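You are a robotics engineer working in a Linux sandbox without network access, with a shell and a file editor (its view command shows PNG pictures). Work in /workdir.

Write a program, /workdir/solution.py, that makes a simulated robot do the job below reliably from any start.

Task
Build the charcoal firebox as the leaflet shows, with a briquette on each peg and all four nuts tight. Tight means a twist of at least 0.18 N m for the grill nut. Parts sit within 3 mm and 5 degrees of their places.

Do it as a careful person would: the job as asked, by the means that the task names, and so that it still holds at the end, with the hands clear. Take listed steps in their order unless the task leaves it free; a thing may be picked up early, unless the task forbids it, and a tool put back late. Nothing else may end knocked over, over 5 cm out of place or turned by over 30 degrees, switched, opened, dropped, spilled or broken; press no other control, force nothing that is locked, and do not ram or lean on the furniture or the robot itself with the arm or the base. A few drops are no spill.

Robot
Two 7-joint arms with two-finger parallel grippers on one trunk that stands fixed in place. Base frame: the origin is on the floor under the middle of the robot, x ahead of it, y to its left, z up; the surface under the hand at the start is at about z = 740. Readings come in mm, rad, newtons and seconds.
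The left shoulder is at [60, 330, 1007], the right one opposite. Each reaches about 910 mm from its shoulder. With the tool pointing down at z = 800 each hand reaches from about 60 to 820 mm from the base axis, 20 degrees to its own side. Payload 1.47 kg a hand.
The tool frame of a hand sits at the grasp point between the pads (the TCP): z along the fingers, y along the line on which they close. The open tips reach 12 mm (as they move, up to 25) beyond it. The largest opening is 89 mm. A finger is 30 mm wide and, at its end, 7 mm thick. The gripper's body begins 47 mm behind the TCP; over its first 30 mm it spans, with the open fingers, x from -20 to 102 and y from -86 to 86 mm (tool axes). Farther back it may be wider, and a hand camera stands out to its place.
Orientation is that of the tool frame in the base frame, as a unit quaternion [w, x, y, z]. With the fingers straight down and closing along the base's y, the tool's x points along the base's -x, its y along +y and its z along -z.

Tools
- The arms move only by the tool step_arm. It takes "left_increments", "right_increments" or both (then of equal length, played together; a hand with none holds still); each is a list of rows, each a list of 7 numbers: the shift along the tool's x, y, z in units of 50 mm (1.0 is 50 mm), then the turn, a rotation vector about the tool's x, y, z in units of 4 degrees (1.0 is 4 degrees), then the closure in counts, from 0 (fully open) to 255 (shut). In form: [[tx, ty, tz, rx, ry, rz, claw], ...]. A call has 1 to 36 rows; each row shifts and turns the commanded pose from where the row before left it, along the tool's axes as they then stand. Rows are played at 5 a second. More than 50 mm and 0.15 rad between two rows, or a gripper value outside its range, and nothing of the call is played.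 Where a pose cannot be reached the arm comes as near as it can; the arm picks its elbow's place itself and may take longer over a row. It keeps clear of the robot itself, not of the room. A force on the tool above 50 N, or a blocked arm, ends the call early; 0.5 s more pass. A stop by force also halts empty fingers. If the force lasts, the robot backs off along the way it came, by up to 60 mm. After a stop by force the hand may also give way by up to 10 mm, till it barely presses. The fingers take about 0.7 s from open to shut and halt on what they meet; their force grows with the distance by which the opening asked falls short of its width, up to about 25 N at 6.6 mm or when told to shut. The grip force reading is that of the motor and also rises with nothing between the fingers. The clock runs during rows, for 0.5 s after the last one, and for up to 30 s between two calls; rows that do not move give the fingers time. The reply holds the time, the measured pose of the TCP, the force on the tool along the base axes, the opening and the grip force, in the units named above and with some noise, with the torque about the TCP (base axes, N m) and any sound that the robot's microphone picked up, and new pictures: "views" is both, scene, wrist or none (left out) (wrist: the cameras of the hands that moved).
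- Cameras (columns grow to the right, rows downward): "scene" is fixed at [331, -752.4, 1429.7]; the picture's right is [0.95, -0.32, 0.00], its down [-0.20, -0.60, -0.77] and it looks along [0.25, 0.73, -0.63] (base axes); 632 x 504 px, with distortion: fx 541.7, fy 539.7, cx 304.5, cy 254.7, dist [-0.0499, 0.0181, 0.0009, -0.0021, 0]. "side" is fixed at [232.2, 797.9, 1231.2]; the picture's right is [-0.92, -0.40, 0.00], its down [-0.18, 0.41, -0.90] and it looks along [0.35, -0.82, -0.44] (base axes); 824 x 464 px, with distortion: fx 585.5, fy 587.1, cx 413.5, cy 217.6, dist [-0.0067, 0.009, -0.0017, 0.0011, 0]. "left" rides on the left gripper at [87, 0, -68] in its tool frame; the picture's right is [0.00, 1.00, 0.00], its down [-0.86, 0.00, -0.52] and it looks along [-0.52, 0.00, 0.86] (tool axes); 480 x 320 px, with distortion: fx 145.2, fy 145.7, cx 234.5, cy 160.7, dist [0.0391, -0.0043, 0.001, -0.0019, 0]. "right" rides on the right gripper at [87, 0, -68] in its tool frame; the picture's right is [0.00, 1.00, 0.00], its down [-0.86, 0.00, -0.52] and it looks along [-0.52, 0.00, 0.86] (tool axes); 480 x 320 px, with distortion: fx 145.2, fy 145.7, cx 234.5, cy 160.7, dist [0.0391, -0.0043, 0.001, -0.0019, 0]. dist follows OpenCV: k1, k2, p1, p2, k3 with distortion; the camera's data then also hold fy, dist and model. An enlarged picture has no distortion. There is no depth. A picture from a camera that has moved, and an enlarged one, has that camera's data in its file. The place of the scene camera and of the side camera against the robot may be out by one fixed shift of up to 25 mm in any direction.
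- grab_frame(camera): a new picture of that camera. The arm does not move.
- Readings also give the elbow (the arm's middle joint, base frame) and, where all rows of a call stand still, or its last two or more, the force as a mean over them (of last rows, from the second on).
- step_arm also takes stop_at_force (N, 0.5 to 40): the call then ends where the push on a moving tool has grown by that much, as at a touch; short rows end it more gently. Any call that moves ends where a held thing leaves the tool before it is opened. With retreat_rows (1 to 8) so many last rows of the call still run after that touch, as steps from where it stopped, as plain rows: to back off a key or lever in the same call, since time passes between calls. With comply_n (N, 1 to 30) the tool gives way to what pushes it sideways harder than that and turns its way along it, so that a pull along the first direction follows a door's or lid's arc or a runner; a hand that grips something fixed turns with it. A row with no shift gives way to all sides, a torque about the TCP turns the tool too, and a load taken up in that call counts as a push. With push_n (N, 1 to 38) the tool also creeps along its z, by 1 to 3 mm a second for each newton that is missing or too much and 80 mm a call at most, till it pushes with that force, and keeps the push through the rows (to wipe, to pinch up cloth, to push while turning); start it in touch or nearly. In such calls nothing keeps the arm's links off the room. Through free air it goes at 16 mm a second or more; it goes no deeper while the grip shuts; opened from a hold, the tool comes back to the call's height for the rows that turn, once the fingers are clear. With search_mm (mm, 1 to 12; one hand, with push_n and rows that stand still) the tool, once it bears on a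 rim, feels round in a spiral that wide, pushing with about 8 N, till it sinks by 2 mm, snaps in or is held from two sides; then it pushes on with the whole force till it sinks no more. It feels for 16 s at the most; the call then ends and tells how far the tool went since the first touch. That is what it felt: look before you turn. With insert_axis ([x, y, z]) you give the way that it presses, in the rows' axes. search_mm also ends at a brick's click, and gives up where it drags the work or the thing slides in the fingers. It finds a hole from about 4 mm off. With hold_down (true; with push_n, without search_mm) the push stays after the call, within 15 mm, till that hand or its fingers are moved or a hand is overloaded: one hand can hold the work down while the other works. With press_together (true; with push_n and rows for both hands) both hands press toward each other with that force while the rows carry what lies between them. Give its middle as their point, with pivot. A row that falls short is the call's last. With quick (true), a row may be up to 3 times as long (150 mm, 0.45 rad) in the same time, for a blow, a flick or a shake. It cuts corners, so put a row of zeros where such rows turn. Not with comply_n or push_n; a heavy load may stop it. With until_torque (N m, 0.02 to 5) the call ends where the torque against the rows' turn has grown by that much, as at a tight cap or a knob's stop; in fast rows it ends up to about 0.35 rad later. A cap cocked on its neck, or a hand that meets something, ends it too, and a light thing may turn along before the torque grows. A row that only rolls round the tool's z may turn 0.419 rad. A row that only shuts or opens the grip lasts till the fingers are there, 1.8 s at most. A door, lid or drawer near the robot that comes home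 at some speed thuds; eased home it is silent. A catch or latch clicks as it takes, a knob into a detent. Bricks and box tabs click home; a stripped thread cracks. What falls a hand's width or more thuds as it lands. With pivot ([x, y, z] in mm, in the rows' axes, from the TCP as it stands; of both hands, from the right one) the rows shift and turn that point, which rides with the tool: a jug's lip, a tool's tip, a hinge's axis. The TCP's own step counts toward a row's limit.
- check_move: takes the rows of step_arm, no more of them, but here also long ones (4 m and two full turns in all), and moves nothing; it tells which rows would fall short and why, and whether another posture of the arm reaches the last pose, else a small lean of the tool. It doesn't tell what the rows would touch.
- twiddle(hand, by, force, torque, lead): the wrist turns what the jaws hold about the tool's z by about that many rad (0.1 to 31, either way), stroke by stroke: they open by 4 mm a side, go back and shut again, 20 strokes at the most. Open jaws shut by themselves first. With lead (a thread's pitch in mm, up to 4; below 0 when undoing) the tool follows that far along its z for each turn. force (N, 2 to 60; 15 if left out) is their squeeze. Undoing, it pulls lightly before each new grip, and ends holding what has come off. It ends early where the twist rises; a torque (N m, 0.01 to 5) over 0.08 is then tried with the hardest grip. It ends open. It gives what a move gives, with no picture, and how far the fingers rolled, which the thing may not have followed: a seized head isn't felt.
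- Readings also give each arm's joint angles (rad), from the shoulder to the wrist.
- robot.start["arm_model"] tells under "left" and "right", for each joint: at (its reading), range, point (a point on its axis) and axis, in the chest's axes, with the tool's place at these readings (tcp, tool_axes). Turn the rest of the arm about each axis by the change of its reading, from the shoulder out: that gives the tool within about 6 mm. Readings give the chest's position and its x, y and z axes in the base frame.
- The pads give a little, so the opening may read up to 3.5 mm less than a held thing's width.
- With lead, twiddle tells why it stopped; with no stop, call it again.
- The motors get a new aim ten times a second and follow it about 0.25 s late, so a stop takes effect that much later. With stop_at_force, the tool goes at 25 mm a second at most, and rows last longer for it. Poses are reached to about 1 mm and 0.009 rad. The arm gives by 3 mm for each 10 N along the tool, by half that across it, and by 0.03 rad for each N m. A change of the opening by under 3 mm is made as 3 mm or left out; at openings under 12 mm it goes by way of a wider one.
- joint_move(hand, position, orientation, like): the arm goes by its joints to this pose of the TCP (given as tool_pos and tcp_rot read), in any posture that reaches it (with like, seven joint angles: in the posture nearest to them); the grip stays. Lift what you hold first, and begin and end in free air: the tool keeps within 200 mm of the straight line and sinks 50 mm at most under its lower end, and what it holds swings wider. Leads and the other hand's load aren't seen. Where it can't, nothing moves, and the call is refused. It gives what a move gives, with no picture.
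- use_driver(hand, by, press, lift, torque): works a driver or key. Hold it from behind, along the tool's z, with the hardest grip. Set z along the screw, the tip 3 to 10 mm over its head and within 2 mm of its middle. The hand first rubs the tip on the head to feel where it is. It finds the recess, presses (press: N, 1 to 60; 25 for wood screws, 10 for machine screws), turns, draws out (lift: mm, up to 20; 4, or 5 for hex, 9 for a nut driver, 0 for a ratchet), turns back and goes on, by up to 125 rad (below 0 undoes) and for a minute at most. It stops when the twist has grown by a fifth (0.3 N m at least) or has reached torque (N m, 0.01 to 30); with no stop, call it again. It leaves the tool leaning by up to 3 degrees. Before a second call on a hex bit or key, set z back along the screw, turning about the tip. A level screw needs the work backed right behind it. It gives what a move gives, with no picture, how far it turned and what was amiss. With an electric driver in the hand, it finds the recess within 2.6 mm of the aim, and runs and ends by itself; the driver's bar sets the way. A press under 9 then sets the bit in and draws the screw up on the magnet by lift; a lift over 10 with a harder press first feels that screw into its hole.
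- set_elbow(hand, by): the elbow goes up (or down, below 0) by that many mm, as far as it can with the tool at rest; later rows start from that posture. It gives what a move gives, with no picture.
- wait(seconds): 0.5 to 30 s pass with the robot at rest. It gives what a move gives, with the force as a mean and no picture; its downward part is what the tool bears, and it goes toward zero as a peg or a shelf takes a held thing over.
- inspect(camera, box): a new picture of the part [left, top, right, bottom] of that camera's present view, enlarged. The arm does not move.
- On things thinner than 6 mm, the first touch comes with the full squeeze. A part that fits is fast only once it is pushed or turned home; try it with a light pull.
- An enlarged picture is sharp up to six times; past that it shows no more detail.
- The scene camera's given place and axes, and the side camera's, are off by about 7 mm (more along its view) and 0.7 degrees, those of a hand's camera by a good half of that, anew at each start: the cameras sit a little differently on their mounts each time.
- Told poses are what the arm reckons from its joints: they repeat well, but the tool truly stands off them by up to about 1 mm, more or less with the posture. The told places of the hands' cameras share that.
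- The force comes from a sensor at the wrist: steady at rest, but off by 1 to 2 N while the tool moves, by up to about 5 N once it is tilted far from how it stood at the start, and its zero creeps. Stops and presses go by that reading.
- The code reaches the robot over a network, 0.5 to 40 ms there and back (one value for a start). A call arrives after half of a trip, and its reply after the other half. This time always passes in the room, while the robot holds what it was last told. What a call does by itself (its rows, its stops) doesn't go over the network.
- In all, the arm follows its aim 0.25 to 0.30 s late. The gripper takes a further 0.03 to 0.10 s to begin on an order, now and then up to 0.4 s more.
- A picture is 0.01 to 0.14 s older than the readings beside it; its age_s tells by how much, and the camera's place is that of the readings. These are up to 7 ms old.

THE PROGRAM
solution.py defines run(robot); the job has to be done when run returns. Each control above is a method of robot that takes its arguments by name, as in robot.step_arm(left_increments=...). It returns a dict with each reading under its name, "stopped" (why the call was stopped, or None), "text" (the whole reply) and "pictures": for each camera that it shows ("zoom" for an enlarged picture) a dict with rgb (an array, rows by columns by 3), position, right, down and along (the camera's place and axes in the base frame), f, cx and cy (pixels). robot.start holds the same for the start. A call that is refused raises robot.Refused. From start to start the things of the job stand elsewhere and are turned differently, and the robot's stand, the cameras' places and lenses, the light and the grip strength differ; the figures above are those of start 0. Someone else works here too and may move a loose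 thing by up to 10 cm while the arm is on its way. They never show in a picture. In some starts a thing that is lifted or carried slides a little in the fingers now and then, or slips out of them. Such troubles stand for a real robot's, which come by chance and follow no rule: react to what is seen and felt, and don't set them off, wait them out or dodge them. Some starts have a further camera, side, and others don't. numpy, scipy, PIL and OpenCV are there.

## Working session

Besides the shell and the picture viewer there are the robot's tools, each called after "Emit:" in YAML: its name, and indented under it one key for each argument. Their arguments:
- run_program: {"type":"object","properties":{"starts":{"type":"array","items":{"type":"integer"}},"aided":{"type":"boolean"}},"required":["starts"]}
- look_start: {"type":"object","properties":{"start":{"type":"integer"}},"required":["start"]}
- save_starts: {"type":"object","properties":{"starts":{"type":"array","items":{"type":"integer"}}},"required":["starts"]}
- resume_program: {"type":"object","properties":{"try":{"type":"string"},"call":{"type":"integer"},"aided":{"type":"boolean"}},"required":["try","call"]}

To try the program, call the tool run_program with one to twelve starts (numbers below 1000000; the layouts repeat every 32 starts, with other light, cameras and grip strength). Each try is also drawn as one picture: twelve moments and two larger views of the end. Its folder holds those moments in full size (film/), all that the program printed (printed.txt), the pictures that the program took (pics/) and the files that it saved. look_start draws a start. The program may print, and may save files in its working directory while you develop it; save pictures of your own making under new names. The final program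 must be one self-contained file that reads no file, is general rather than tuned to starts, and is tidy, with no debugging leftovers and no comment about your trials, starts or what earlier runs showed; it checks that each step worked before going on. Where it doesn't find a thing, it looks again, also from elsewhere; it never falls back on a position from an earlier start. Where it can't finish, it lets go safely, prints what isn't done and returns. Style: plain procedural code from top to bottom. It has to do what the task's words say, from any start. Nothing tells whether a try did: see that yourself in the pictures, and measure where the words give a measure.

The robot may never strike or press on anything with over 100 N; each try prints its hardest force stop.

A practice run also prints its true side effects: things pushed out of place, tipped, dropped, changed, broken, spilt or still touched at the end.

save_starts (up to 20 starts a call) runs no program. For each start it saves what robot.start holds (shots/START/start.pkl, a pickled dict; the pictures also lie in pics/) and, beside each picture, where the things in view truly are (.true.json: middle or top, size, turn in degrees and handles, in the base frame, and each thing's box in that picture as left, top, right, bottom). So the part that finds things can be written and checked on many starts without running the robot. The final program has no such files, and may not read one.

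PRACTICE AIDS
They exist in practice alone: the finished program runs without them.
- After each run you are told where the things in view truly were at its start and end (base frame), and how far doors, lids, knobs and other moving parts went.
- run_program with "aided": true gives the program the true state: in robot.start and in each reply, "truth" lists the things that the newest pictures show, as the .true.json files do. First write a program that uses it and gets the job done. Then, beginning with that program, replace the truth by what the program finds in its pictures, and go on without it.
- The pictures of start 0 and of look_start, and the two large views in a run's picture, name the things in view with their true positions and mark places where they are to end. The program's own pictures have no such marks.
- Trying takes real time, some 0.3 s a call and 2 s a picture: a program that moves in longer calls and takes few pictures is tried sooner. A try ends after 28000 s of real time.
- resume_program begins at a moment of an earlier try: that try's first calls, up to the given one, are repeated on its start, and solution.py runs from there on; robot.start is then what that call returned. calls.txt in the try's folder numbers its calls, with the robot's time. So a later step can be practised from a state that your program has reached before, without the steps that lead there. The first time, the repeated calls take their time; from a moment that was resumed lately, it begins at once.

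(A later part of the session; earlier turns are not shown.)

```bash
cd /workdir && cat src/55_* src/60_*
```

```text
# ---------------------------------------------------------------- finding things

FIELD = np.stack(np.meshgrid(np.arange(200.0, 1000, 4), np.arange(-640.0, 780, 4), indexing="ij"), -1)
ON_TABLE = np.ones(FIELD.shape[:2], bool)
ON_LEVEL = doubt((20, 20, 0.2), (0.05, 0.05, 5))
WOOD = {}      # the table's tints, as each hand's camera sees them


def tints(picture):
    """For each pixel: red against blue, red against green, and brightness, as logarithms."""
    red, green, blue = np.moveaxis(np.log(cv2.GaussianBlur(picture["rgb"].astype(np.float32), (0, 0), 1.0) + 4), 2, 0)
    return np.stack([red - blue, red - green, (red + green + blue) / 3], -1)


def colours(picture):
    """Which pixels have each of the parts' colours."""
    if "colours" not in picture:
        warm, red, bright = np.moveaxis(tints(picture) - WOOD[picture["hand"]], 2, 0)
        wooden = (np.abs(warm) < 0.15) & (np.abs(red) < 0.1)
        bright = bright - np.median(bright[wooden] if wooden.any() else bright)
        grey = (warm < -0.26) & (red > -0.45)
        picture["colours"] = {"dark": grey & (bright < -0.25), "light": grey & (bright > -0.4), "wood": wooden,
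                              "steel": (warm < -0.17) & (red > -0.45) & (bright > -0.6),
                              "red": red > 0.2, "yellow": (warm > 0.3) & (red < 0.12), "teal": red < -0.5}
    return picture["colours"]


def silhouette(picture, solids):
    mask = np.zeros(picture["rgb"].shape[:2], np.uint8)
    for solid in placed_solids(solids, inverse(camera(picture))):
        seen = solid[1] if solid[1][:, 2].min() > 10 else cloud_of([solid], 10.0)
        seen = seen[seen[:, 2] > 10]
        if len(seen):
            cv2.fillConvexPoly(mask, cv2.convexHull(np.round(pixels(picture, seen)).astype(np.int32)), 1)
    return mask


def votes(colour, height, pictures, sought=()):
    """For each spot of the field, how many of the pictures show an unknown thing of this colour there."""
    points = np.concatenate([FIELD, np.full(FIELD.shape[:2] + (1,), height)], 2)
    shown, coloured = np.zeros(FIELD.shape[:2]), np.zeros(FIELD.shape[:2])
    for picture in pictures:
        solids = picture["hands"] + solids_of([part for part in without(THINGS, *sought) if part["colour"]])
        known = cv2.dilate(silhouette(picture, solids), np.ones((5, 5)))
        uv = project(picture, points).astype(np.float32)
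        weight = inside(picture, uv) * unit(camera(picture)[:3, 3] - points)[..., 2].clip(0) ** 6
        coloured += weight * cv2.remap((colours(picture)[colour] & (known == 0)).astype(np.float32), uv, None,
                                       cv2.INTER_LINEAR)
        shown += weight
    return coloured / (shown + 0.02) * ON_TABLE


def peaks(name, pictures, sought=()):
    """Spots where the pictures show an unknown thing of this kind's colour and size, the likeliest first."""
    _, width, height = LYING[name]
    tried, count = np.zeros(FIELD.shape[:2], bool), None
    while True:
        if count != len(THINGS):
            count, vote = len(THINGS), votes(KINDS[name]["colour"], TABLE + height, pictures, sought)
            vote = cv2.GaussianBlur(vote, (0, 0), width / 14) - 0.8 * cv2.GaussianBlur(vote, (0, 0), width / 6)
        if (vote * ~tried).max() < 0.06:
            return
        spot = FIELD[np.unravel_index((vote * ~tried).argmax(), vote.shape)]
        tried |= np.linalg.norm(FIELD - spot, axis=2) < 0.6 * width
        yield spot


def colour_share(part, pictures):
    """How much of the part has its colour in the pictures."""
    points = np.concatenate([size * ends + (1 - size) * ends.mean(0)
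                             for _, ends in solids_of([part])[:5] for size in (0.25, 0.5, 0.75)])
    hits = [False]
    for picture in pictures:
        uv = project(picture, points)
        shown = inside(picture, uv) & ~hidden(points, camera(picture)[:3, 3], blockers_of(part, picture))
        hits += list(colours(picture)[part["colour"]][tuple(np.round(uv[shown, ::-1]).astype(int).T)])
    return np.mean(hits)


def resting(name, R, spot, level):
    """The pose in which the part, turned by R, stands on this level with its middle over the spot."""
    model = KINDS[name]
    return frame((*(spot[:2] - (R @ model["middle"])[:2]), level - (model["corners"] @ R[2]).min()), R)


def spun(tilts, period, step):
    return [rot_z(a) @ R for R in tilts for a in np.arange(0, period, step)]


def leaning(turns, angle):
    return [L @ R for L in (rot_x(angle), rot_x(-angle), rot_y(angle), rot_y(-angle)) for R in turns]


# How each part may lie, how wide it shows from above, and how high its colour lies over the table.
LEVEL = [np.eye(3)]
LYING = {
    "hearth": (spun(LEVEL, 90, 3), 150, 26),
    "grate": (spun(LEVEL, 90, 5) + leaning(spun(LEVEL, 90, 9), 12), 90, 18),
    "ash pan": (spun(LEVEL, 90, 5) + leaning(spun(LEVEL, 90, 9), 12), 90, 14),
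    "grill": (spun(LEVEL, 180, 3) + leaning(spun(LEVEL, 180, 6), 7), 130, 22),
    "briquette": (spun(LEVEL, 60, 10) + leaning(spun(LEVEL, 60, 15), 17)
                  + spun([rot_y(90)], 180, 10), 34, 30),
    "nut": (LEVEL + leaning(LEVEL, 22) + spun([rot_x(48), rot_x(90)], 360, 20) + [rot_x(180)], 22, 15),
    "slide": (spun([rot_x(65), rot_x(80), rot_x(93), rot_x(-90), rot_x(0)], 360, 8), 45, 16),
    "front panel": (spun(LEVEL + [rot_x(-90), rot_x(85)], 360, 5), 60, 35),
    "side panel": (spun(LEVEL, 180, 5) + spun([rot_x(90)], 180, 5), 80, 5),
    "post": (spun([rot_x(90)], 360, 6), 24, 14),
}


def best_pictures(point, pictures, count=3):
    showing = [p for p in pictures if inside(p, project(p, point), 8)]
    return sorted(showing, key=lambda p: -unit(camera(p)[:3, 3] - point)[2])[:count]


def settle(name, poses, pictures):
    """Fits the part from each of these poses; returns the fit that the pictures bear out best."""
    parts = [thing(name, pose) for pose in poses]
    for part in parts:
        fit([part], [doubt((8, 8, 3), 10)], pictures, (4, 3, 2, 1.5, 1, 1))
        part["support"] = support(part, pictures)
    return max(parts, key=lambda part: part["support"])


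def find_at(name, spot, pictures, span):
    """The best fit of such a part within span of the spot, however it lies and on whatever."""
    heights = relief(TABLE + 19 if name == "grill" and not named("board") else TABLE)
    poses = [resting(name, R, spot, heights[tuple(cells(spot))]) for R in LYING[name][0]]
    poses = best_poses(thing(name, poses[0]), poses, grid(3.0, span, span, 0), pictures[:2], 3.0, 6, heights=heights)
    return settle(name, poses, pictures)


def find(name, pictures, count=1, at_once=3, last_seen=()):
    """Looks for so many more parts of this kind in the pictures; adds them to THINGS and returns them."""
    _, width, height = LYING[name]
    searches = ((spot, 9 + 0.15 * width) for spot in itertools.islice(peaks(name, pictures), count + 4))
    found, doubtful = [], []

    def accept(part):
        if len(found) < count and all(np.linalg.norm(centre(part) - centre(p)) > 0.5 * width for p in named(name)):
            found.append(part)
            THINGS.append(part)

    for spot, span in itertools.chain(searches, [(spot[:2], 48.0) for spot in last_seen]):
        views = best_pictures(vec(*spot, TABLE + height), pictures, at_once)
        if views:
            part = find_at(name, spot, views, span)
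            share = colour_share(part, views)
            say("find", name, round(part["support"], 2), round(share, 2), fmt(part["pose"]))
            if part["support"] > 0.52 and share > 0.5:
                accept(part)
            elif share > 0.35 and is_there(part, views):
                doubtful.append(part)
        if len(found) == count:
            break
    for part in sorted(doubtful, key=lambda part: -part["support"]):
        accept(part)
    return found


def patch(vote, size):
    """The spots of the field in those patches of the vote that have room for this size (mm by mm)."""
    labels = cv2.connectedComponents((vote > 0.5).astype(np.uint8))[1]
    cores = cv2.erode((labels > 0).astype(np.uint8), np.ones((size[0] // 4, size[1] // 4)), borderValue=0)
    return FIELD[np.isin(labels, labels[cores > 0])]


def find_table(pictures):
    for hand in HANDS:
        WOOD[hand] = np.median([np.median(tints(p), (0, 1)) for p in pictures if p["hand"] == hand], 0)
    wood = FIELD[cv2.medianBlur((votes("wood", TABLE, pictures) > 0.5).astype(np.uint8), 11) > 0]
    ON_TABLE[:] = ((FIELD > wood.min(0) + (-40, 8)) & (FIELD < wood.max(0) - (0, 8))).all(2)


def find_clutter(pictures):
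    """Adds the leaflet and the cloth to THINGS, as things to keep clear of."""
    paper = patch(cv2.blur(votes("light", TABLE, pictures), (15, 1)) * (FIELD[..., 0] > 500), (12, 200))
    if len(paper):
        near = paper[:, 0].min()
        foot = paper[paper[:, 0] < near + 40, 1]
        wedge = plate(vec([near - 6, 0], [near + 250, 0], [near + 250, 260], [near + 200, 260]),
                      foot.min() - 10, foot.max() + 10, "")
        THINGS.append({"name": "leaflet", "pose": frame(TABLE * UP), **kind(wedge, colour="light", spacing=8.0)})
    cloth = patch(votes("teal", TABLE + 25, pictures), (24, 24))
    if len(cloth):
        rim = cv2.approxPolyDP(cv2.convexHull(cloth.astype(np.float32)), 4, True)[:, 0]
        heap = [prism(rim.mean(0) + (rim - rim.mean(0)) * size, 0, top, "") for size, top in ((0.9, 25), (0.7, 75))]
        THINGS.append({"name": "cloth", "pose": frame(TABLE * UP), **kind(*heap, spacing=4.0)})


def find_near(name, poses, pictures, span, weight, least):
    """Fits a thing that has to stand near one of these poses; adds it to THINGS if it is there."""
    part = thing(name, poses[0])
    views = best_pictures(centre(part), pictures, 4)
    step = max(2.0, span / 14)
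    part["pose"] = best_poses(part, poses, grid(step, span, span, 0), views, step, keep=1)[0]
    fit([part], [weight], views, (3, 2, 1.5, 1, 1) if span else (1.5, 1))
    say("near", name, round(support(part, views), 2), fmt(part["pose"]))
    found = [part] if support(part, views) > least else []
    THINGS.extend(found)
    return found


def facing_robot(part):
    """The part's pose set level on the table, with its front to the robot."""
    yaw = wrap(heading(part["pose"][:, 0]) + 90, 90 if part["name"] == "hearth" else 180) - 90
    return frame((*part["pose"][:2, 3], TABLE), rot_z(yaw))


def find_rack(pictures):
    """The rack, known by the red panel in it."""
    red = cv2.GaussianBlur(votes("red", TABLE + 45, pictures), (0, 0), 6)
    guess = frame((*FIELD[np.unravel_index(red.argmax(), red.shape)], TABLE), rot_z(-90)) @ frame((45, 10, 0))
    guesses = [guess @ frame(R=rot_z(a)) for a in np.arange(-6, 6.1, 1.5)]
    for rack in find_near("rack", guesses, pictures, 56.0, ON_LEVEL, 0.25):
        THINGS.append(thing("slide's stand", rack["pose"] @ frame((-45, -58, 8))))


def find_board(pictures):
    """The grill and the board that it lies on."""
    for grill in find("grill", pictures):
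        guesses = [facing_robot(grill) @ frame((55, -60, 0), rot_z(a)) for a in range(-7, 8)]
        find_near("board", guesses, pictures, 20.0, ON_LEVEL, 0.25)


def free_slots(name, part=None):
    """The rack's slots for parts of this kind in which no other is known to stand."""
    return [(rack, slot) for rack in named("rack") for slot in SLOTS.get(name, [])
            if all(gap(rack["pose"] @ slot, other["pose"])[0] > 20 for other in without(loose(name), part))]


def find_in_rack(name, pictures):
    found = []
    for rack, slot in free_slots(name):
        leans = [rack["pose"] @ slot @ frame(R=rot_x(a)) for a in (0, -2, 2)]
        found += find_near(name, leans, pictures, 0, doubt(0.5, 0.5), 0.3)
    return found


def find_in_place(name, pictures):
    """Looks whether such a part has come to lie in the place that is to be filled next."""
    for step, place in STEPS[len(built()):][:1]:
        part = thing(step, hearth()["pose"] @ place)
        views = best_pictures(centre(part), pictures)
        if step == name and views and all(misfit(other, part["pose"])[0] > 15 for other in loose(name)):
            refine(part, doubt(2, 2), best_poses(part, [part["pose"]], grid(1.0, 4, 4, 0), views, 1.0), views)
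            if colour_share(part, views) > 0.35 and is_there(part, views):
                THINGS.append(part)
                return [part]
    return []


def missing(name):
    return sum(step == name for step, _ in STEPS) - len(named(name))


def find_parts(name, pictures, last_seen=()):
    """Looks for the parts of this kind that are missing; returns those that it finds."""
    found = find_in_rack(name, pictures)
    if missing(name) > 0:
        found += find_in_place(name, pictures)
    if missing(name) > 0:
        found += find(name, pictures, missing(name), last_seen=last_seen)
    return found


def find_firebox(pictures):
    """Looks for the hearth with what is built on it, wherever it now stands; returns whether it is found."""
    whole, poses = firebox(), []
    for spot in [centre(whole)[:2], *itertools.islice(peaks("hearth", pictures, whole["members"]), 3)]:
        turned = [frame((*spot, TABLE), whole["pose"][:3, :3] @ rot_z(a)) for a in range(-44, 45, 2)]
        views = best_pictures(vec(*spot, TABLE), pictures, 2)
        poses += best_poses(whole, turned, grid(3.0, 39, 39, 0), views, 3.0, keep=2, most=150)
    if refine(whole, ON_LEVEL, poses, pictures, reaches=(4, 2.5, 1.5, 1, 1)) < 0.35:
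        return False
    say("firebox", round(whole["support"], 2), fmt(whole["pose"]), np.round(gap(whole["pose"], hearth()["pose"]), 1))
    show("firebox", pictures[:3], [whole])
    hearth()["pose"] = whole["pose"] if built() else facing_robot(dict(hearth(), pose=whole["pose"]))
    follow_hearth()
    return True


# ---------------------------------------------------------------- choosing grips and moves

ACROSS, ALONG = vec(1, 0, 0), vec(0, 1, 0)
HOVER, APPROACH, MOST_LEAN = 45.0, 22.0, 57.0
TABLE_TOP = {"name": "table", "pose": frame()}


def grips(width, axis, point, leans, depths, toward=-UP, margin=7.0, cost=0.0):
    """Ways to hold a part: closing along axis, the fingertips so deep beyond the point, at each lean."""
    ways = []
    for lean, side, (rank, depth) in itertools.product(leans, (1, -1), enumerate(depths)):
        y, z = side * axis, turn(math.radians(lean) * axis) @ toward
        pose = frame(vec(*point) + z * (depth - tip_reach(width)), np.c_[np.cross(y, z), y, z])
        ways.append({"holding": pose, "taking": pose, "width": width, "slack": 2.5, "margin": margin,
                     "cost": cost + 3 * rank + 0.1 * abs(lean)})
    return ways


def both_ways(*leans):
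    return sorted({sign * lean for lean in leans for sign in (1, -1)}, key=abs)


def panel_grips():
    """A far panel is pinched with the tool askew, and swings into line as it leaves its slot."""
    hinge = frame((0, 0, 80))
    return grips(2, ALONG, (0, 0, 76), both_ways(0, 8, 16, 24), (12,), margin=8) + [
        dict(way, taking=hinge @ frame(R=rot_x(skew)) @ inverse(hinge) @ way["holding"], slack=9.0,
             cost=way["cost"] + 10 + abs(skew) / 2)
        for way in grips(2, ALONG, (0, 0, 80), both_ways(0, 12), (8,), margin=9) for skew in both_ways(7, 13, 19)]


def knob_grips():
    """The slide by its knob, with the fingers just clear of its face."""
    return [way for lean in (15, 30, 5, 45, 60) for way in
            grips(14, ACROSS, vec(0, -3, 40) - rot_x(lean) @ vec(0, 16, 0), (lean,), (0, -3), margin=5)]


GRIPS = {
    "ash pan": grips(2, ALONG, (0, -44, 12), both_ways(0, 8), (6, 4)),
    "grate": grips(78.8, unit(vec(1, 1, 0)), (0, 0, 26), both_ways(0, 10, 20), (10, 6), margin=5),
    "briquette": grips(33, ACROSS, (0, 0, 30), both_ways(0, 10, 20, 30, 40), (9, 4, -1))
    + grips(38, ALONG, (0, 0, 22), both_ways(30, 45, 60, 90), (10, 5), cost=15),
    "post": grips(18, ACROSS, (0, 0, 88), both_ways(0, 8, 16, 24, 32), (14,))
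    + grips(18, ACROSS, (0, 0, 70), both_ways(45, 55, 90), (4, 1, -2), cost=20),
    "side panel": panel_grips(),
    "front panel": panel_grips(),
    "slide": knob_grips()
    + grips(64, ACROSS, (0, 0, 38), both_ways(0, 25, 45, 55, 65), (8, 5.5, 3), toward=-ALONG, cost=10),
    "grill": grips(43.2, ALONG, (0, 0, 2.5), both_ways(0, 6, 12), (5,), margin=3.2)
    + grips(43.2, ALONG, (0, 19, 2.5), both_ways(0, 6, 12), (5,), margin=3.2, cost=8),
    "nut": grips(25.5, ACROSS, (0, 0, 9), (0, 20, 40, 50, 65, 90, 135, 180), (5, 2), margin=6),
}

# How each part can be set down on the table, to be taken afresh, and what that costs.
SET_DOWN = {
    "ash pan": [(0, spun(LEVEL, 90, 45))],
    "grate": [(0, spun(LEVEL, 90, 45))],
    "grill": [(0, spun(LEVEL, 180, 45))],
    "briquette": [(0, LEVEL), (20, spun([rot_y(90)], 180, 45))],
    "post": [(0, spun([rot_x(90)], 360, 45))],
    "slide": [(10, spun([rot_x(65)], 360, 45))],
    "nut": [(0, LEVEL), (40, spun([rot_x(90)], 360, 90))],
}


def strain(hand, T, rise):
    """A cost for working at this pose and so far above it; infinite where the arm cannot."""
    lean = math.degrees(math.atan2(math.hypot(T[0, 2], T[1, 2]), -T[2, 2]))
    if lean > MOST_LEAN:
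        return math.inf
    spare = min(spare_reach(hand, T), spare_reach(hand, shifted(T, rise * UP)))
    twist = abs(lean_and_roll(hand, T)[1] - 180)
    if spare < 6 or twist > 150 or np.hypot(*wrist(hand, T)[:2]) < 190:
        return math.inf
    return 0.2 * lean + 0.03 * twist + 0.2 * max(0.0, twist - 115) + 0.6 * max(0.0, 25 - spare)


def options_at(part, base, place, rise, cost=0.0):
    """The part at this place on the base, in each of the turns in which it looks the same."""
    return [{"base": base, "place": place @ S, "pose": base["pose"] @ place @ S, "rise": rise, "cost": cost}
            for S in part["alike"]]


def ranked(hand, grip, options):
    costs = [(o["cost"] + strain(hand, o["pose"] @ grip, o["rise"]), o) for o in options]
    return sorted([pair for pair in costs if pair[0] < math.inf], key=lambda pair: pair[0])


def roomiest(choices, grip, width, margins, around):
    """Of the ranked options, the best that leaves the fingers room: (cost, option, opening)."""
    best = (math.inf, None, None)
    for (cost, option), (rank, margin) in itertools.product(choices, enumerate(margins)):
        if cost + 3 * rank < best[0]:
            T, wide = option["pose"] @ grip, min(max(width + 2 * margin, 13), FULL_OPENING)
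            room = min(clearance(T, gripper(wide), around), clearance(T, gripper(width), around),
                       clearance(shifted(T, 15 * UP), gripper(wide), around))
            total = cost + 3 * rank + 5 * max(0.0, 3.5 - room)
            if room > 0.8 and total < best[0]:
                best = (total, option, wide)
    return best


def plan_move(part, goals, hands=HANDS):
    """The best hand and grip to take the part from where it is to one of the goals, or None."""
    around = surroundings(without(THINGS, part.get("stands for", part)))
    starts = options_at(part, TABLE_TOP, part["pose"], HOVER)
    plan = {"cost": math.inf}
    for way, hand in itertools.product(sorted(GRIPS[part["name"]], key=lambda way: way["cost"]), hands):
        ends = ranked(hand, way["holding"], goals) if way["cost"] < plan["cost"] else []
        begins = ranked(hand, way["taking"], starts) if ends else []
        if not begins or way["cost"] + begins[0][0] + ends[0][0] >= plan["cost"]:
            continue
        taking, start, width = roomiest(begins, way["taking"], way["width"],
                                        sorted({way["margin"], min(way["margin"], 4.0)}, reverse=True), around)
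        if way["cost"] + taking + ends[0][0] < plan["cost"]:
            leaving, goal, _ = roomiest(ends, way["holding"], way["width"], [3.0], around)
            if way["cost"] + taking + leaving < plan["cost"]:
                plan = {"cost": way["cost"] + taking + leaving, "hand": hand, "way": way, "start": start["pose"],
                        "goal": goal, "opening": width}
    return plan if plan["cost"] < math.inf else None


def free_spot(part, keep_off=()):
    """A bare spot of the table, handy for both arms, with room for the part and a hand around it."""
    spots = np.array([(x, y, TABLE + 4) for x in range(330, 561, 15) for y in range(-330, 421, 15)], float)
    spots = spots[spots[:, 0] > FIELD[ON_TABLE][:, 0].min() + 80 + part["radius"]]
    others = solids_of(without(THINGS, part) + list(keep_off))
    room = np.min([distances(spots + height * UP, others) for height in (0, 20)], 0) - part["radius"]
    return spots[np.argmax(np.minimum(room, 70) - 0.1 * np.hypot(spots[:, 0] - 400, spots[:, 1]))]


def stopovers(part, keep_off=()):
    """Where the part can be set down between two grips: how it then rests, and how it may be let go."""
    name, spot, stops = part["name"], free_spot(part, keep_off), []
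    for cost, turns in SET_DOWN.get(name, []):
        for pose in [resting(name, R, spot, TABLE) for R in turns]:
            stops.append((pose, [option for drop in ((0, 5) if name == "nut" else (0,)) for option in
                                 options_at(part, TABLE_TOP, shifted(pose, drop * UP), 30, cost + drop)]))
    for rack, slot in free_slots(name, part):
        stops.append((rack["pose"] @ slot, options_at(part, rack, slot, 15 + APPROACH)))
    if name == "slide":
        for stand, place in itertools.product(named("slide's stand"), HALF_TURN):
            stops.append((stand["pose"] @ place, options_at(part, stand, place, 16 + APPROACH)))
    return stops


def next_move(part, goals, hands=HANDS):
    """The first of up to three moves that bring the part to one of the goals, or None."""
    for moves in (1, 2, 3):
        plan = plan_move(part, goals, hands) or plan_move(part, goals)
        if plan or moves == 3:
            return plan
        onward = [(plan_move({**part, "pose": pose, "stands for": part}, goals), options)
                  for pose, options in stopovers(part)]
        goals = [dict(o, cost=o["cost"] + then["cost"]) for then, options in onward if then for o in options]
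```

```bash
cd /workdir && cat src/70_* src/80_*
```

```text
# ---------------------------------------------------------------- handling parts

OVERHEAD = rot_y(-16) @ downward(180)
WIDE = [115, 35, 355, 195]


def set_opening(hand, width):
    CLAW[hand] = float(np.clip(round((FULL_OPENING - width) / 0.35), 0, 255))
    command("step_arm", **{hand + "_increments": still(hand)})


def shut(hand):
    CLAW[hand] = 255.0
    command("step_arm", **{hand + "_increments": still(hand, 2)})


def feel(hand, goal, step, limit):
    """Goes straight to the goal in short rows; returns whether a push of so many newtons ended that."""
    stopped = play({hand: line(hand, tool(hand), goal, step)}, stop_at_force=limit)
    say("feel", hand, stopped, np.round(tool(hand)[:3, 3] - goal[:3, 3], 1), force(hand))
    return bool(stopped)


def adjust(hand, goal, points=np.zeros((1, 3)), within=0.3):
    """Brings points that ride with the tool over the places that they have at the goal, as exactly as it can."""
    for attempt in range(5):
        here, there = apply(tool(hand), points), apply(goal, points)
        say("adjust", np.round((there - here).mean(0), 2), np.round(np.abs(there - here)[:, :2].max(), 2), np.round(np.degrees(rotvec(goal[:3, :3] @ tool(hand)[:3, :3].T)), 2))
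        twist = rotvec(goal[:3, :3] @ tool(hand)[:3, :3].T)
        if np.linalg.norm(twist[:2]) < 0.01:
            twist[:2] = 0
            if np.linalg.norm((there - here)[:, :2], axis=1).max() < within + 0.06 * attempt \
                    and abs((there - here)[:, 2].mean()) < 1.5:
                break
        aim = frame(there.mean(0) - turn(twist) @ here.mean(0), turn(twist)) @ tool(hand)
        if play({hand: line(hand, tool(hand), aim, 8.0)}):
            check_load(hand)
            raise Trouble(f"the {hand} hand met something")


def back_off(hand, height):
    play({hand: line(hand, tool(hand), within_reach(hand, shifted(tool(hand), height * UP)), 15.0)})


def park(hand):
    travel({hand: parking(hand)})


def make_room(hand, *spots):
    """Sends the other hand away if it is near one of the spots where this hand is to work."""
    other = OTHER[hand]
    side = 1 if other == "left" else -1
    for spot in spots:
        away = tool(other)[:3, 3] - spot
        if np.hypot(*away[:2]) < 260 or away[1] * side < 60:
            park(other)
            return


def views_of(hand, part, directions, distance, facing=None):
    """Pictures of the part by the hand's camera, from as near to each of these directions as it gets."""
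    make_room(hand, centre(part))
    pictures = []
    for wanted in directions:
        pose = viewpoint(hand, centre(part), wanted, distance, facing, seen_through=[part])
        if pose is not None:
            travel({hand: pose})
            pictures.append(photo_of(hand, corners(part), 22))
    if not pictures:
        raise Trouble(f"the {hand} hand finds no place to see the {part['name']} from")
    return pictures


def look_down(spots, height=1140.0):
    """Wide pictures from above; spots gives, for each hand, the point to look down on."""
    travel({hand: within_reach(hand, frame(vec(*spot, height) - OVERHEAD @ CAMERA[:3, 3], OVERHEAD), 15)
            for hand, spot in spots.items()})
    return [photo(hand, WIDE) for hand in spots]


def refit(part, pictures):
    """Fits a loose part afresh near its known place; returns whether the pictures show it there."""
    forget(part)
    leans = (0, -2, 2) if "panel" in part["name"] else (0,)
    poses = best_poses(part, [part["pose"] @ frame(R=rot_x(a)) for a in leans], grid(1.5, 6, 6, 3), pictures, 1.5, 2)
    trials = [settle(part["name"], poses + [part["pose"]], pictures)]
    if part["name"] in ("briquette", "nut", "slide"):
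        trials.append(find_at(part["name"], centre(part), pictures, 12))
    best = max(trials, key=lambda trial: trial["support"])
    THINGS.append(part)
    say("refit", part["name"], [round(t["support"], 2) for t in trials], np.round(centre(best) - centre(part), 1), fmt(best["pose"]))
    show("refit", pictures, [best], [part])
    if best["support"] > 0.42:
        part["pose"] = best["pose"]
    return best["support"] > 0.42


def examine(hand, part, facing):
    """Looks at a loose part closely from two sides; returns the pictures."""
    toward_arm = heading(LINK[hand] - centre(part))
    sides = [direction(toward_arm + 70, 25), direction(toward_arm - 70, 25)]
    if part["name"] == "slide":
        edge = heading(part["pose"][:3, 0])
        sides = [direction(edge + 90, 45), direction(edge - 90, 45)]
    pictures = views_of(hand, part, sides, 170 + part["radius"], facing)
    if not refit(part, pictures):
        raise Lost(f"the {part['name']} is not where it was")
    return pictures


def reach_for(hand, part, grip, pictures=()):
    """Brings the open fingers round the part, after a last look at it from just above."""
    make_room(hand, centre(part))
    travel({hand: shifted(part["pose"] @ grip, HOVER * UP)})
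    last = photo_of(hand, corners(part))
    before = part["pose"]
    pictures = [p for p in pictures if p["hand"] == hand] + [last]
    refine(part, doubt(1.5, 1.5 if len(pictures) > 1 else 0.2),
           best_poses(part, [part["pose"]], grid(1.0, 4, 4, 2), [last], 1.0), pictures,
           [1.0] * (len(pictures) - 1) + [0.1])
    say("last look", round(support(part, [last]), 2), np.round(gap(part["pose"], before), 1))
    show("last", [last], [part])
    if support(part, [last]) < 0.33:
        raise Lost(f"the {part['name']} is not under the hand")
    grasp = part["pose"] @ grip
    adjust(hand, shifted(grasp, (HOVER - 10) * UP), within=0.7)
    if feel(hand, shifted(grasp, 5 * UP), 5.0, 7) or feel(hand, grasp, 1.7, 7):
        back_off(hand, HOVER)
        raise Trouble(f"the fingers met something on their way down to the {part['name']}")


def take(part, plan, pictures):
    """Picks the part up as planned."""
    hand, way = plan["hand"], plan["way"]
    part["pose"] = plan["start"]
    set_opening(hand, plan["opening"])
    reach_for(hand, part, way["taking"], pictures)
    shut(hand)
    say("shut", opening(hand), way["width"])
    if not -3.5 < opening(hand) - way["width"] < way["slack"] or opening(hand) < 0.9:
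        set_opening(hand, plan["opening"])
        back_off(hand, HOVER)
        raise Trouble(f"the fingers missed the {part['name']}")
    part.update(grip=inverse(way["holding"]), width=way["width"])
    HELD[hand] = part
    feel(hand, shifted(tool(hand), 24 * UP), 4.0, 18)
    back_off(hand, 25)
    check_grip(hand, [photo_of(hand, corners(part), 25)])


def trust(hand, pictures):
    """How far each camera may stand off its told place, as reckoned from this hand."""
    return [0.05 if picture["hand"] == hand else 1.0 for picture in pictures]


def check_grip(hand, pictures):
    """Measures how the part sits in the fingers: it may have slid or turned between the pads."""
    check_load(hand)
    part, T = HELD[hand], tool(hand)
    pad = T @ frame((0, 0, tip_reach(opening(hand)) - 10))
    turned = [pad @ frame(R=rot_y(a)) @ inverse(pad) @ part["pose"] for a in range(-42, 43, 3)]
    shifts = grid(1.5, 24, 0, 27, axes=T[:3, :3])
    before = part["pose"]
    refine(part, doubt((1.5, 0.7, 1.5), (1.0, 1.5, 1.0), T[:3, :3]), best_poses(part, turned, shifts, pictures, 1.5),
           pictures, trust(hand, pictures))
    slip = inverse(pad) @ part["pose"] @ inverse(before) @ pad
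    say("grip", np.round(slip[:3, 3], 1), np.round(np.degrees(rotvec(slip[:3, :3])), 1))
    part["grip"] = inverse(T) @ part["pose"]
    show("grip", pictures, [part])


def let_go(hand, margin=3.0):
    part = HELD.pop(hand)
    set_opening(hand, max(part["width"] + 2 * margin, 13))
    back_off(hand, HOVER)


# ---------------------------------------------------------------- putting parts in

# How far above its seat each part first meets what guides it, and what that is.
ENTRY = {"ash pan": 4, "grate": 7, "briquette": 26, "post": 14, "side panel": 90, "front panel": 90, "slide": 42,
         "grill": 16, "nut": 11.6 - THREAD}
GUIDES = {"grate": "ash pan", "briquette": "grate", "side panel": "post", "front panel": "post",
          "slide": "front panel", "grill": "post", "nut": "post"}
PLATES = ("side panel", "front panel", "slide")
PITCH, TIGHT = 1.0, 0.2
ASIDE = [(0, 0), (1.2, 0), (-1.2, 0), (0, 1.2), (0, -1.2)]
ASIDE_OF_PLATES = [(0, y) for y in (0, 0.6, -0.6, 1.2, -1.2)]


def find_firebox_again(hand):
    """Looks from above for the firebox, which no longer stands where it did."""
    whole = firebox()
    park(OTHER[hand])
    pictures = [p for dx in (-110, 40) for p in look_down({hand: centre(whole)[:2] + (dx, 0)})]
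    turned = [whole["pose"] @ frame(R=rot_z(a)) for a in range(-40, 41, 2)]
    poses = best_poses(whole, turned, grid(4.0, 120, 120, 0), pictures, 4.0, keep=5, most=150)
    if refine(whole, ON_LEVEL, poses, pictures, reaches=(4, 2.5, 1.5, 1, 1)) < 0.3:
        raise Trouble("the hearth is not to be found")
    hearth()["pose"] = whole["pose"]
    follow_hearth()


def guides_of(name, place):
    reach = {"nut": 10, "side panel": 70, "front panel": 70}.get(name, 100)
    return [part for part in built()
            if part["name"] == GUIDES.get(name) and np.linalg.norm((part["place"] - place)[:2, 3]) < reach]


def guided(pose, guides):
    """The pose, shifted and turned as far as its guides stand off their places."""
    if not guides:
        return pose
    due, found = [], []
    for part in guides:
        top = part["corners"][part["corners"][:, 2] > part["corners"][:, 2].max() - 45]
        due.append(apply(nearest_alike(part, hearth()["pose"] @ part["place"]), top)[:, :2] @ (1, 1j))
        found.append(apply(part["pose"], top)[:, :2] @ (1, 1j))
    due, found = np.concatenate(due), np.concatenate(found)
    R = rot_z(np.angle(np.vdot(due - due.mean(), found - found.mean()), deg=True))
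    return frame(vec(found.mean().real, found.mean().imag, 0) - R @ vec(due.mean().real, due.mean().imag, 0), R) @ pose


def watch(hand, seat, rise):
    """Sets the other hand's camera where it sees this hand's part go in, from its own side."""
    other, part = OTHER[hand], HELD[hand]
    side, T = 1 if other == "left" else -1, seat @ inverse(part["grip"])
    azimuth = side * np.clip(120 + wrap(side * heading(T[:3, 1]) - 120, 180), 75, 140)
    target = apply(seat, part["middle"])
    target[2] = apply(seat, part["corners"])[:, 2].min() + rise - 8
    working = [hand_as_thing(shifted(T, height * UP), part["width"], 10.0) for height in (0, rise, rise + 80)]
    pose = viewpoint(other, target, direction(azimuth, 55), 330, avoid=working, seen_through=built() + [part])
    try:
        travel({other: parking(other) if pose is None else pose})
    except Trouble as trouble:
        say("watch", trouble)
        park(other)


def locate(base, parts, pictures, hand):
    """Measures the base, these parts on it and what the hand holds, all against each other.

    Returns whether the pictures show the base near where it was.
    """
    held, astray = [HELD[hand]] if hand in HELD else [], trust(hand, pictures)
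    before = base["pose"] = frame(base["pose"][:3, 3], rot_z(heading(base["pose"][:, 0])))
    whole = firebox() if base is hearth() else dict(base, members=[base])
    turned = [before @ frame(R=rot_z(a)) for a in (-1.5, 0, 1.5)]
    poses = best_poses(whole, turned, grid(0.8, 6, 6, 0), pictures, 0.8, keep=2, most=300)
    if refine(whole, doubt((1.5, 1.5, 0.5), (0.1, 0.1, 0.5)), poses, pictures, astray) < 0.33:
        say("base lost", whole["support"]); show("lost", pictures, [whole])
        return False
    base["pose"], seen = whole["pose"], whole["support"]
    follow_hearth()
    for part in parts:
        refine(part, doubt((1, 1, 0.5), 1), best_poses(part, [part["pose"]], grid(0.7, 4, 4, 0), pictures, 0.7),
               pictures, astray)
    whole = firebox(parts) if base is hearth() else whole
    fit([whole] + parts + held, [doubt((0.7, 0.7, 0.4), (0.1, 0.1, 0.3))] + [doubt((1, 1, 0.5), 1)] * len(parts)
        + [doubt((1, 0.7, 1), 1, tool(hand)[:3, :3])] * len(held), pictures, (2, 1.5, 1, 1), astray)
    base["pose"] = whole["pose"]
    for part in parts:
        part["sits"] = inverse(base["pose"]) @ part["pose"]
    follow_hearth()
    for part in held:
        part["grip"] = inverse(tool(hand)) @ part["pose"]
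    say("build", np.round(gap(before, base["pose"]), 2), round(seen, 2), [round(support(p, pictures), 2) for p in parts + held],
        np.round(pictures[-1]["shift"], 1), [np.round((p["sits"] - p["place"])[:3, 3], 1) for p in parts if "place" in p])
    show("build", pictures, [whole] + parts + held)
    return True


def line_up(hand, goal):
    """Holds the part over its place and measures both by the cameras of both hands.

    Returns the poses in which the part enters its guides and in which it is seated.
    """
    part, base, rise = HELD[hand], goal["base"], goal["rise"]
    guides = guides_of(part["name"], goal["place"]) if base is hearth() else []
    for _ in range(3):
        seat = base["pose"] @ goal["place"]
        travel({hand: shifted(seat, rise * UP) @ inverse(part["grip"])})
        watch(hand, seat, rise)
        mouth = apply(seat, part["middle"])
        mouth[2] = corners(part)[:, 2].min() - APPROACH
        pictures = [photo_of(h, np.r_[corners(part), mouth + grid(45, 45, 45, 0)]) for h in (hand, OTHER[hand])]
        check_grip(hand, pictures)
        if locate(base, guides, pictures, hand):
            seat = base["pose"] @ goal["place"]
            entry = shifted(guided(seat, guides), (rise - APPROACH) * UP)
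            return entry, seat if "panel" in part["name"] else guided(seat, guides)
        if base is hearth():
            find_firebox_again(OTHER[hand])
    raise Trouble(f"the {base['name']} is not to be seen under the {part['name']}")


def lower(hand, entry, seat):
    """Lowers the held part, trying a little to each side where it meets a rim; returns whether it is seated."""
    part = HELD[hand]
    height = corners(part)[:, 2]
    leading = apply(part["grip"], part["corners"][height < height.min() + 3])
    depth = entry[2, 3] - seat[2, 3]
    for aside in ASIDE_OF_PLATES if part["name"] in PLATES else ASIDE:
        above = shifted(entry, entry[:3, :3] @ vec(*aside, 3))
        adjust(hand, above @ inverse(part["grip"]), leading)
        lined_up = inverse(above) @ tool(hand)
        met = feel(hand, shifted(above, -(3 + min(7, depth + 2)) * UP) @ lined_up, 1.2, 5)
        say("peck", aside, round(part["pose"][2, 3] - entry[2, 3], 1))
        if part["pose"][2, 3] < entry[2, 3] - min(2.5, depth / 2):
            break
        back_off(hand, above[2, 3] - part["pose"][2, 3])
    else:
        return False
    if not met and depth > 12:
        met = feel(hand, shifted(seat, 4 * UP) @ lined_up, 4.0, 6)
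    if not met and depth > 5:
        feel(hand, shifted(seat, -2 * UP) @ lined_up, 1.0, 6)
    say("short", round(part["pose"][2, 3] - seat[2, 3], 1))
    return part["pose"][2, 3] < seat[2, 3] + 2


def check_seat(hand, part, goal):
    """Looks how the part sits that was let go; it counts as built in only if it is in its place."""
    base, place = goal["base"], goal["place"]
    pictures = [photo_of(h, corners(part), 30) for h in (hand, OTHER[hand])]
    locate(base, [part], pictures, hand)
    distance, angle = gap(shifted(part["pose"], centre(part) - part["pose"][:3, 3]),
                          frame(apply(base["pose"] @ place, part["middle"]), (base["pose"] @ place)[:3, :3]))
    say("seat", part["name"], round(support(part, pictures), 2), round(distance, 1), round(angle, 1))
    if support(part, pictures) < 0.35:
        raise Lost(f"the {part['name']} is not where it was let go")
    if distance > 2.7 or angle > (10 if part["name"] == "nut" else 4.5):
        raise Trouble(f"the {part['name']} sits {distance:.1f} mm and {angle:.1f} degrees off its place")
    if base is hearth():
        part.update(place=place, sits=inverse(base["pose"]) @ part["pose"])


def put_in(hand, goal):
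    """Lowers the held part into its place and lets go."""
    part = HELD[hand]
    for attempt in range(3):
        if attempt == 2 and goal["base"] is hearth():
            back_off(hand, HOVER)
            find_firebox_again(OTHER[hand])
        entry, seat = line_up(hand, goal)
        if lower(hand, entry, seat) or not holding(hand):
            let_go(hand)
            part["pose"] = seat
            return check_seat(hand, part, goal)
        feel(hand, shifted(tool(hand), (entry[2, 3] + 10 - part["pose"][2, 3]) * UP), 4.0, 15)
    raise Trouble(f"the {part['name']} would not go in")


def set_down(hand, goal):
    part = HELD[hand]
    make_room(hand, goal["pose"][:3, 3])
    travel({hand: shifted(goal["pose"], goal["rise"] * UP) @ inverse(part["grip"])})
    check_grip(hand, [photo_of(hand, corners(part), 25)])
    T = goal["pose"] @ inverse(part["grip"])
    adjust(hand, shifted(T, 15 * UP), within=1.5)
    if not feel(hand, shifted(T, 6 * UP), 4.0, 5):
        feel(hand, shifted(T, -1.5 * UP), 1.0, 3)
    let_go(hand, 4.0)


def deliver(hand, goal):
    if goal["base"] is TABLE_TOP:
        set_down(hand, goal)
    else:
        put_in(hand, goal)


def put_back(hand):
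    """Frees the hand of a part that it could not put in."""
    part = HELD[hand]
    grip, around = inverse(part["grip"]), surroundings(without(THINGS, part))
    as_held = resting(part["name"], part["pose"][:3, :3], free_spot(part), TABLE)
    options = [option for _, options in stopovers(part) for option in options]
    options += options_at(part, TABLE_TOP, as_held, 30, 200)
    goal = roomiest(ranked(hand, grip, options), grip, part["width"], [3.0], around)[1]
    deliver(hand, goal or options[-len(part["alike"])])


def lay_down(hand):
    """Lowers the held part straight down till something bears it, and lets go."""
    feel(hand, shifted(tool(hand), (TABLE - corners(HELD[hand])[:, 2].min()) * UP), 4.0, 4)
    let_go(hand)


def screw_down(hand):
    """Turns the nut between the open fingers till it is tight; returns whether the twist was reached."""
    for lead in (PITCH, PITCH, PITCH, 0.0):
        reply = command("twiddle", hand=hand, by=14.0, lead=lead, torque=TIGHT, force=60.0 if lead == 0 else 15.0)
        say("twiddle", reply["stopped"], reply["text"].split("chest axes")[1].split("\n", 1)[1].replace("\n", " / "))
        if "torque" in (reply["stopped"] or ""):
            reply = command("twiddle", hand=hand, by=1.2, torque=1.3 * TIGHT, force=60.0)
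            say("twiddle", reply["stopped"], reply["text"].split("chest axes")[1].split("\n", 1)[1].replace("\n", " / "))
            return True
    return False


def tighten(nut):
    """Screws down a nut that is set on its stud, and looks whether it went all the way."""
    home = shifted(nut["place"], -THREAD * UP)
    grip = shifted(GRIPS["nut"][0]["holding"], -0.5 * UP)
    for _ in range(3):
        upright = options_at(nut, hearth(), shifted(home, (nut["sits"] - home)[:3, 3]), HOVER)
        choices = [(cost + np.linalg.norm(tool(hand)[:3, 3] - centre(nut)) / 20, hand, option["pose"])
                   for hand in HANDS for cost, option in ranked(hand, grip, upright)]
        if not choices:
            break
        _, hand, nut["pose"] = min(choices, key=lambda choice: choice[0])
        try:
            park(OTHER[hand])
            set_opening(hand, 36)
            reach_for(hand, nut, grip)
            twisted = screw_down(hand)
            back_off(hand, HOVER)
            sides = [direction(heading(LINK[hand] - centre(nut)) + a, 50) for a in (-45, 45)]
            pictures = views_of(hand, nut, sides, 190)
        except Trouble as trouble:
            print(f"Trying again: {trouble}.")
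            back_off(hand, HOVER)
            continue
        poses = best_poses(nut, [hearth()["pose"] @ home], grid(0.8, 3, 3, 8), pictures, 0.8)
        refine(nut, doubt(1.0, 0.2), poses, pictures)
        nut["sits"] = inverse(hearth()["pose"]) @ nut["pose"]
        locate(hearth(), [nut], pictures, hand)
        say("nut", twisted, round(nut["support"], 2), np.round((nut["sits"] - home)[:3, 3], 1))
        if twisted and gap(nut["sits"], home)[0] < 2.7:
            return
    raise Trouble("a nut would not tighten")
```

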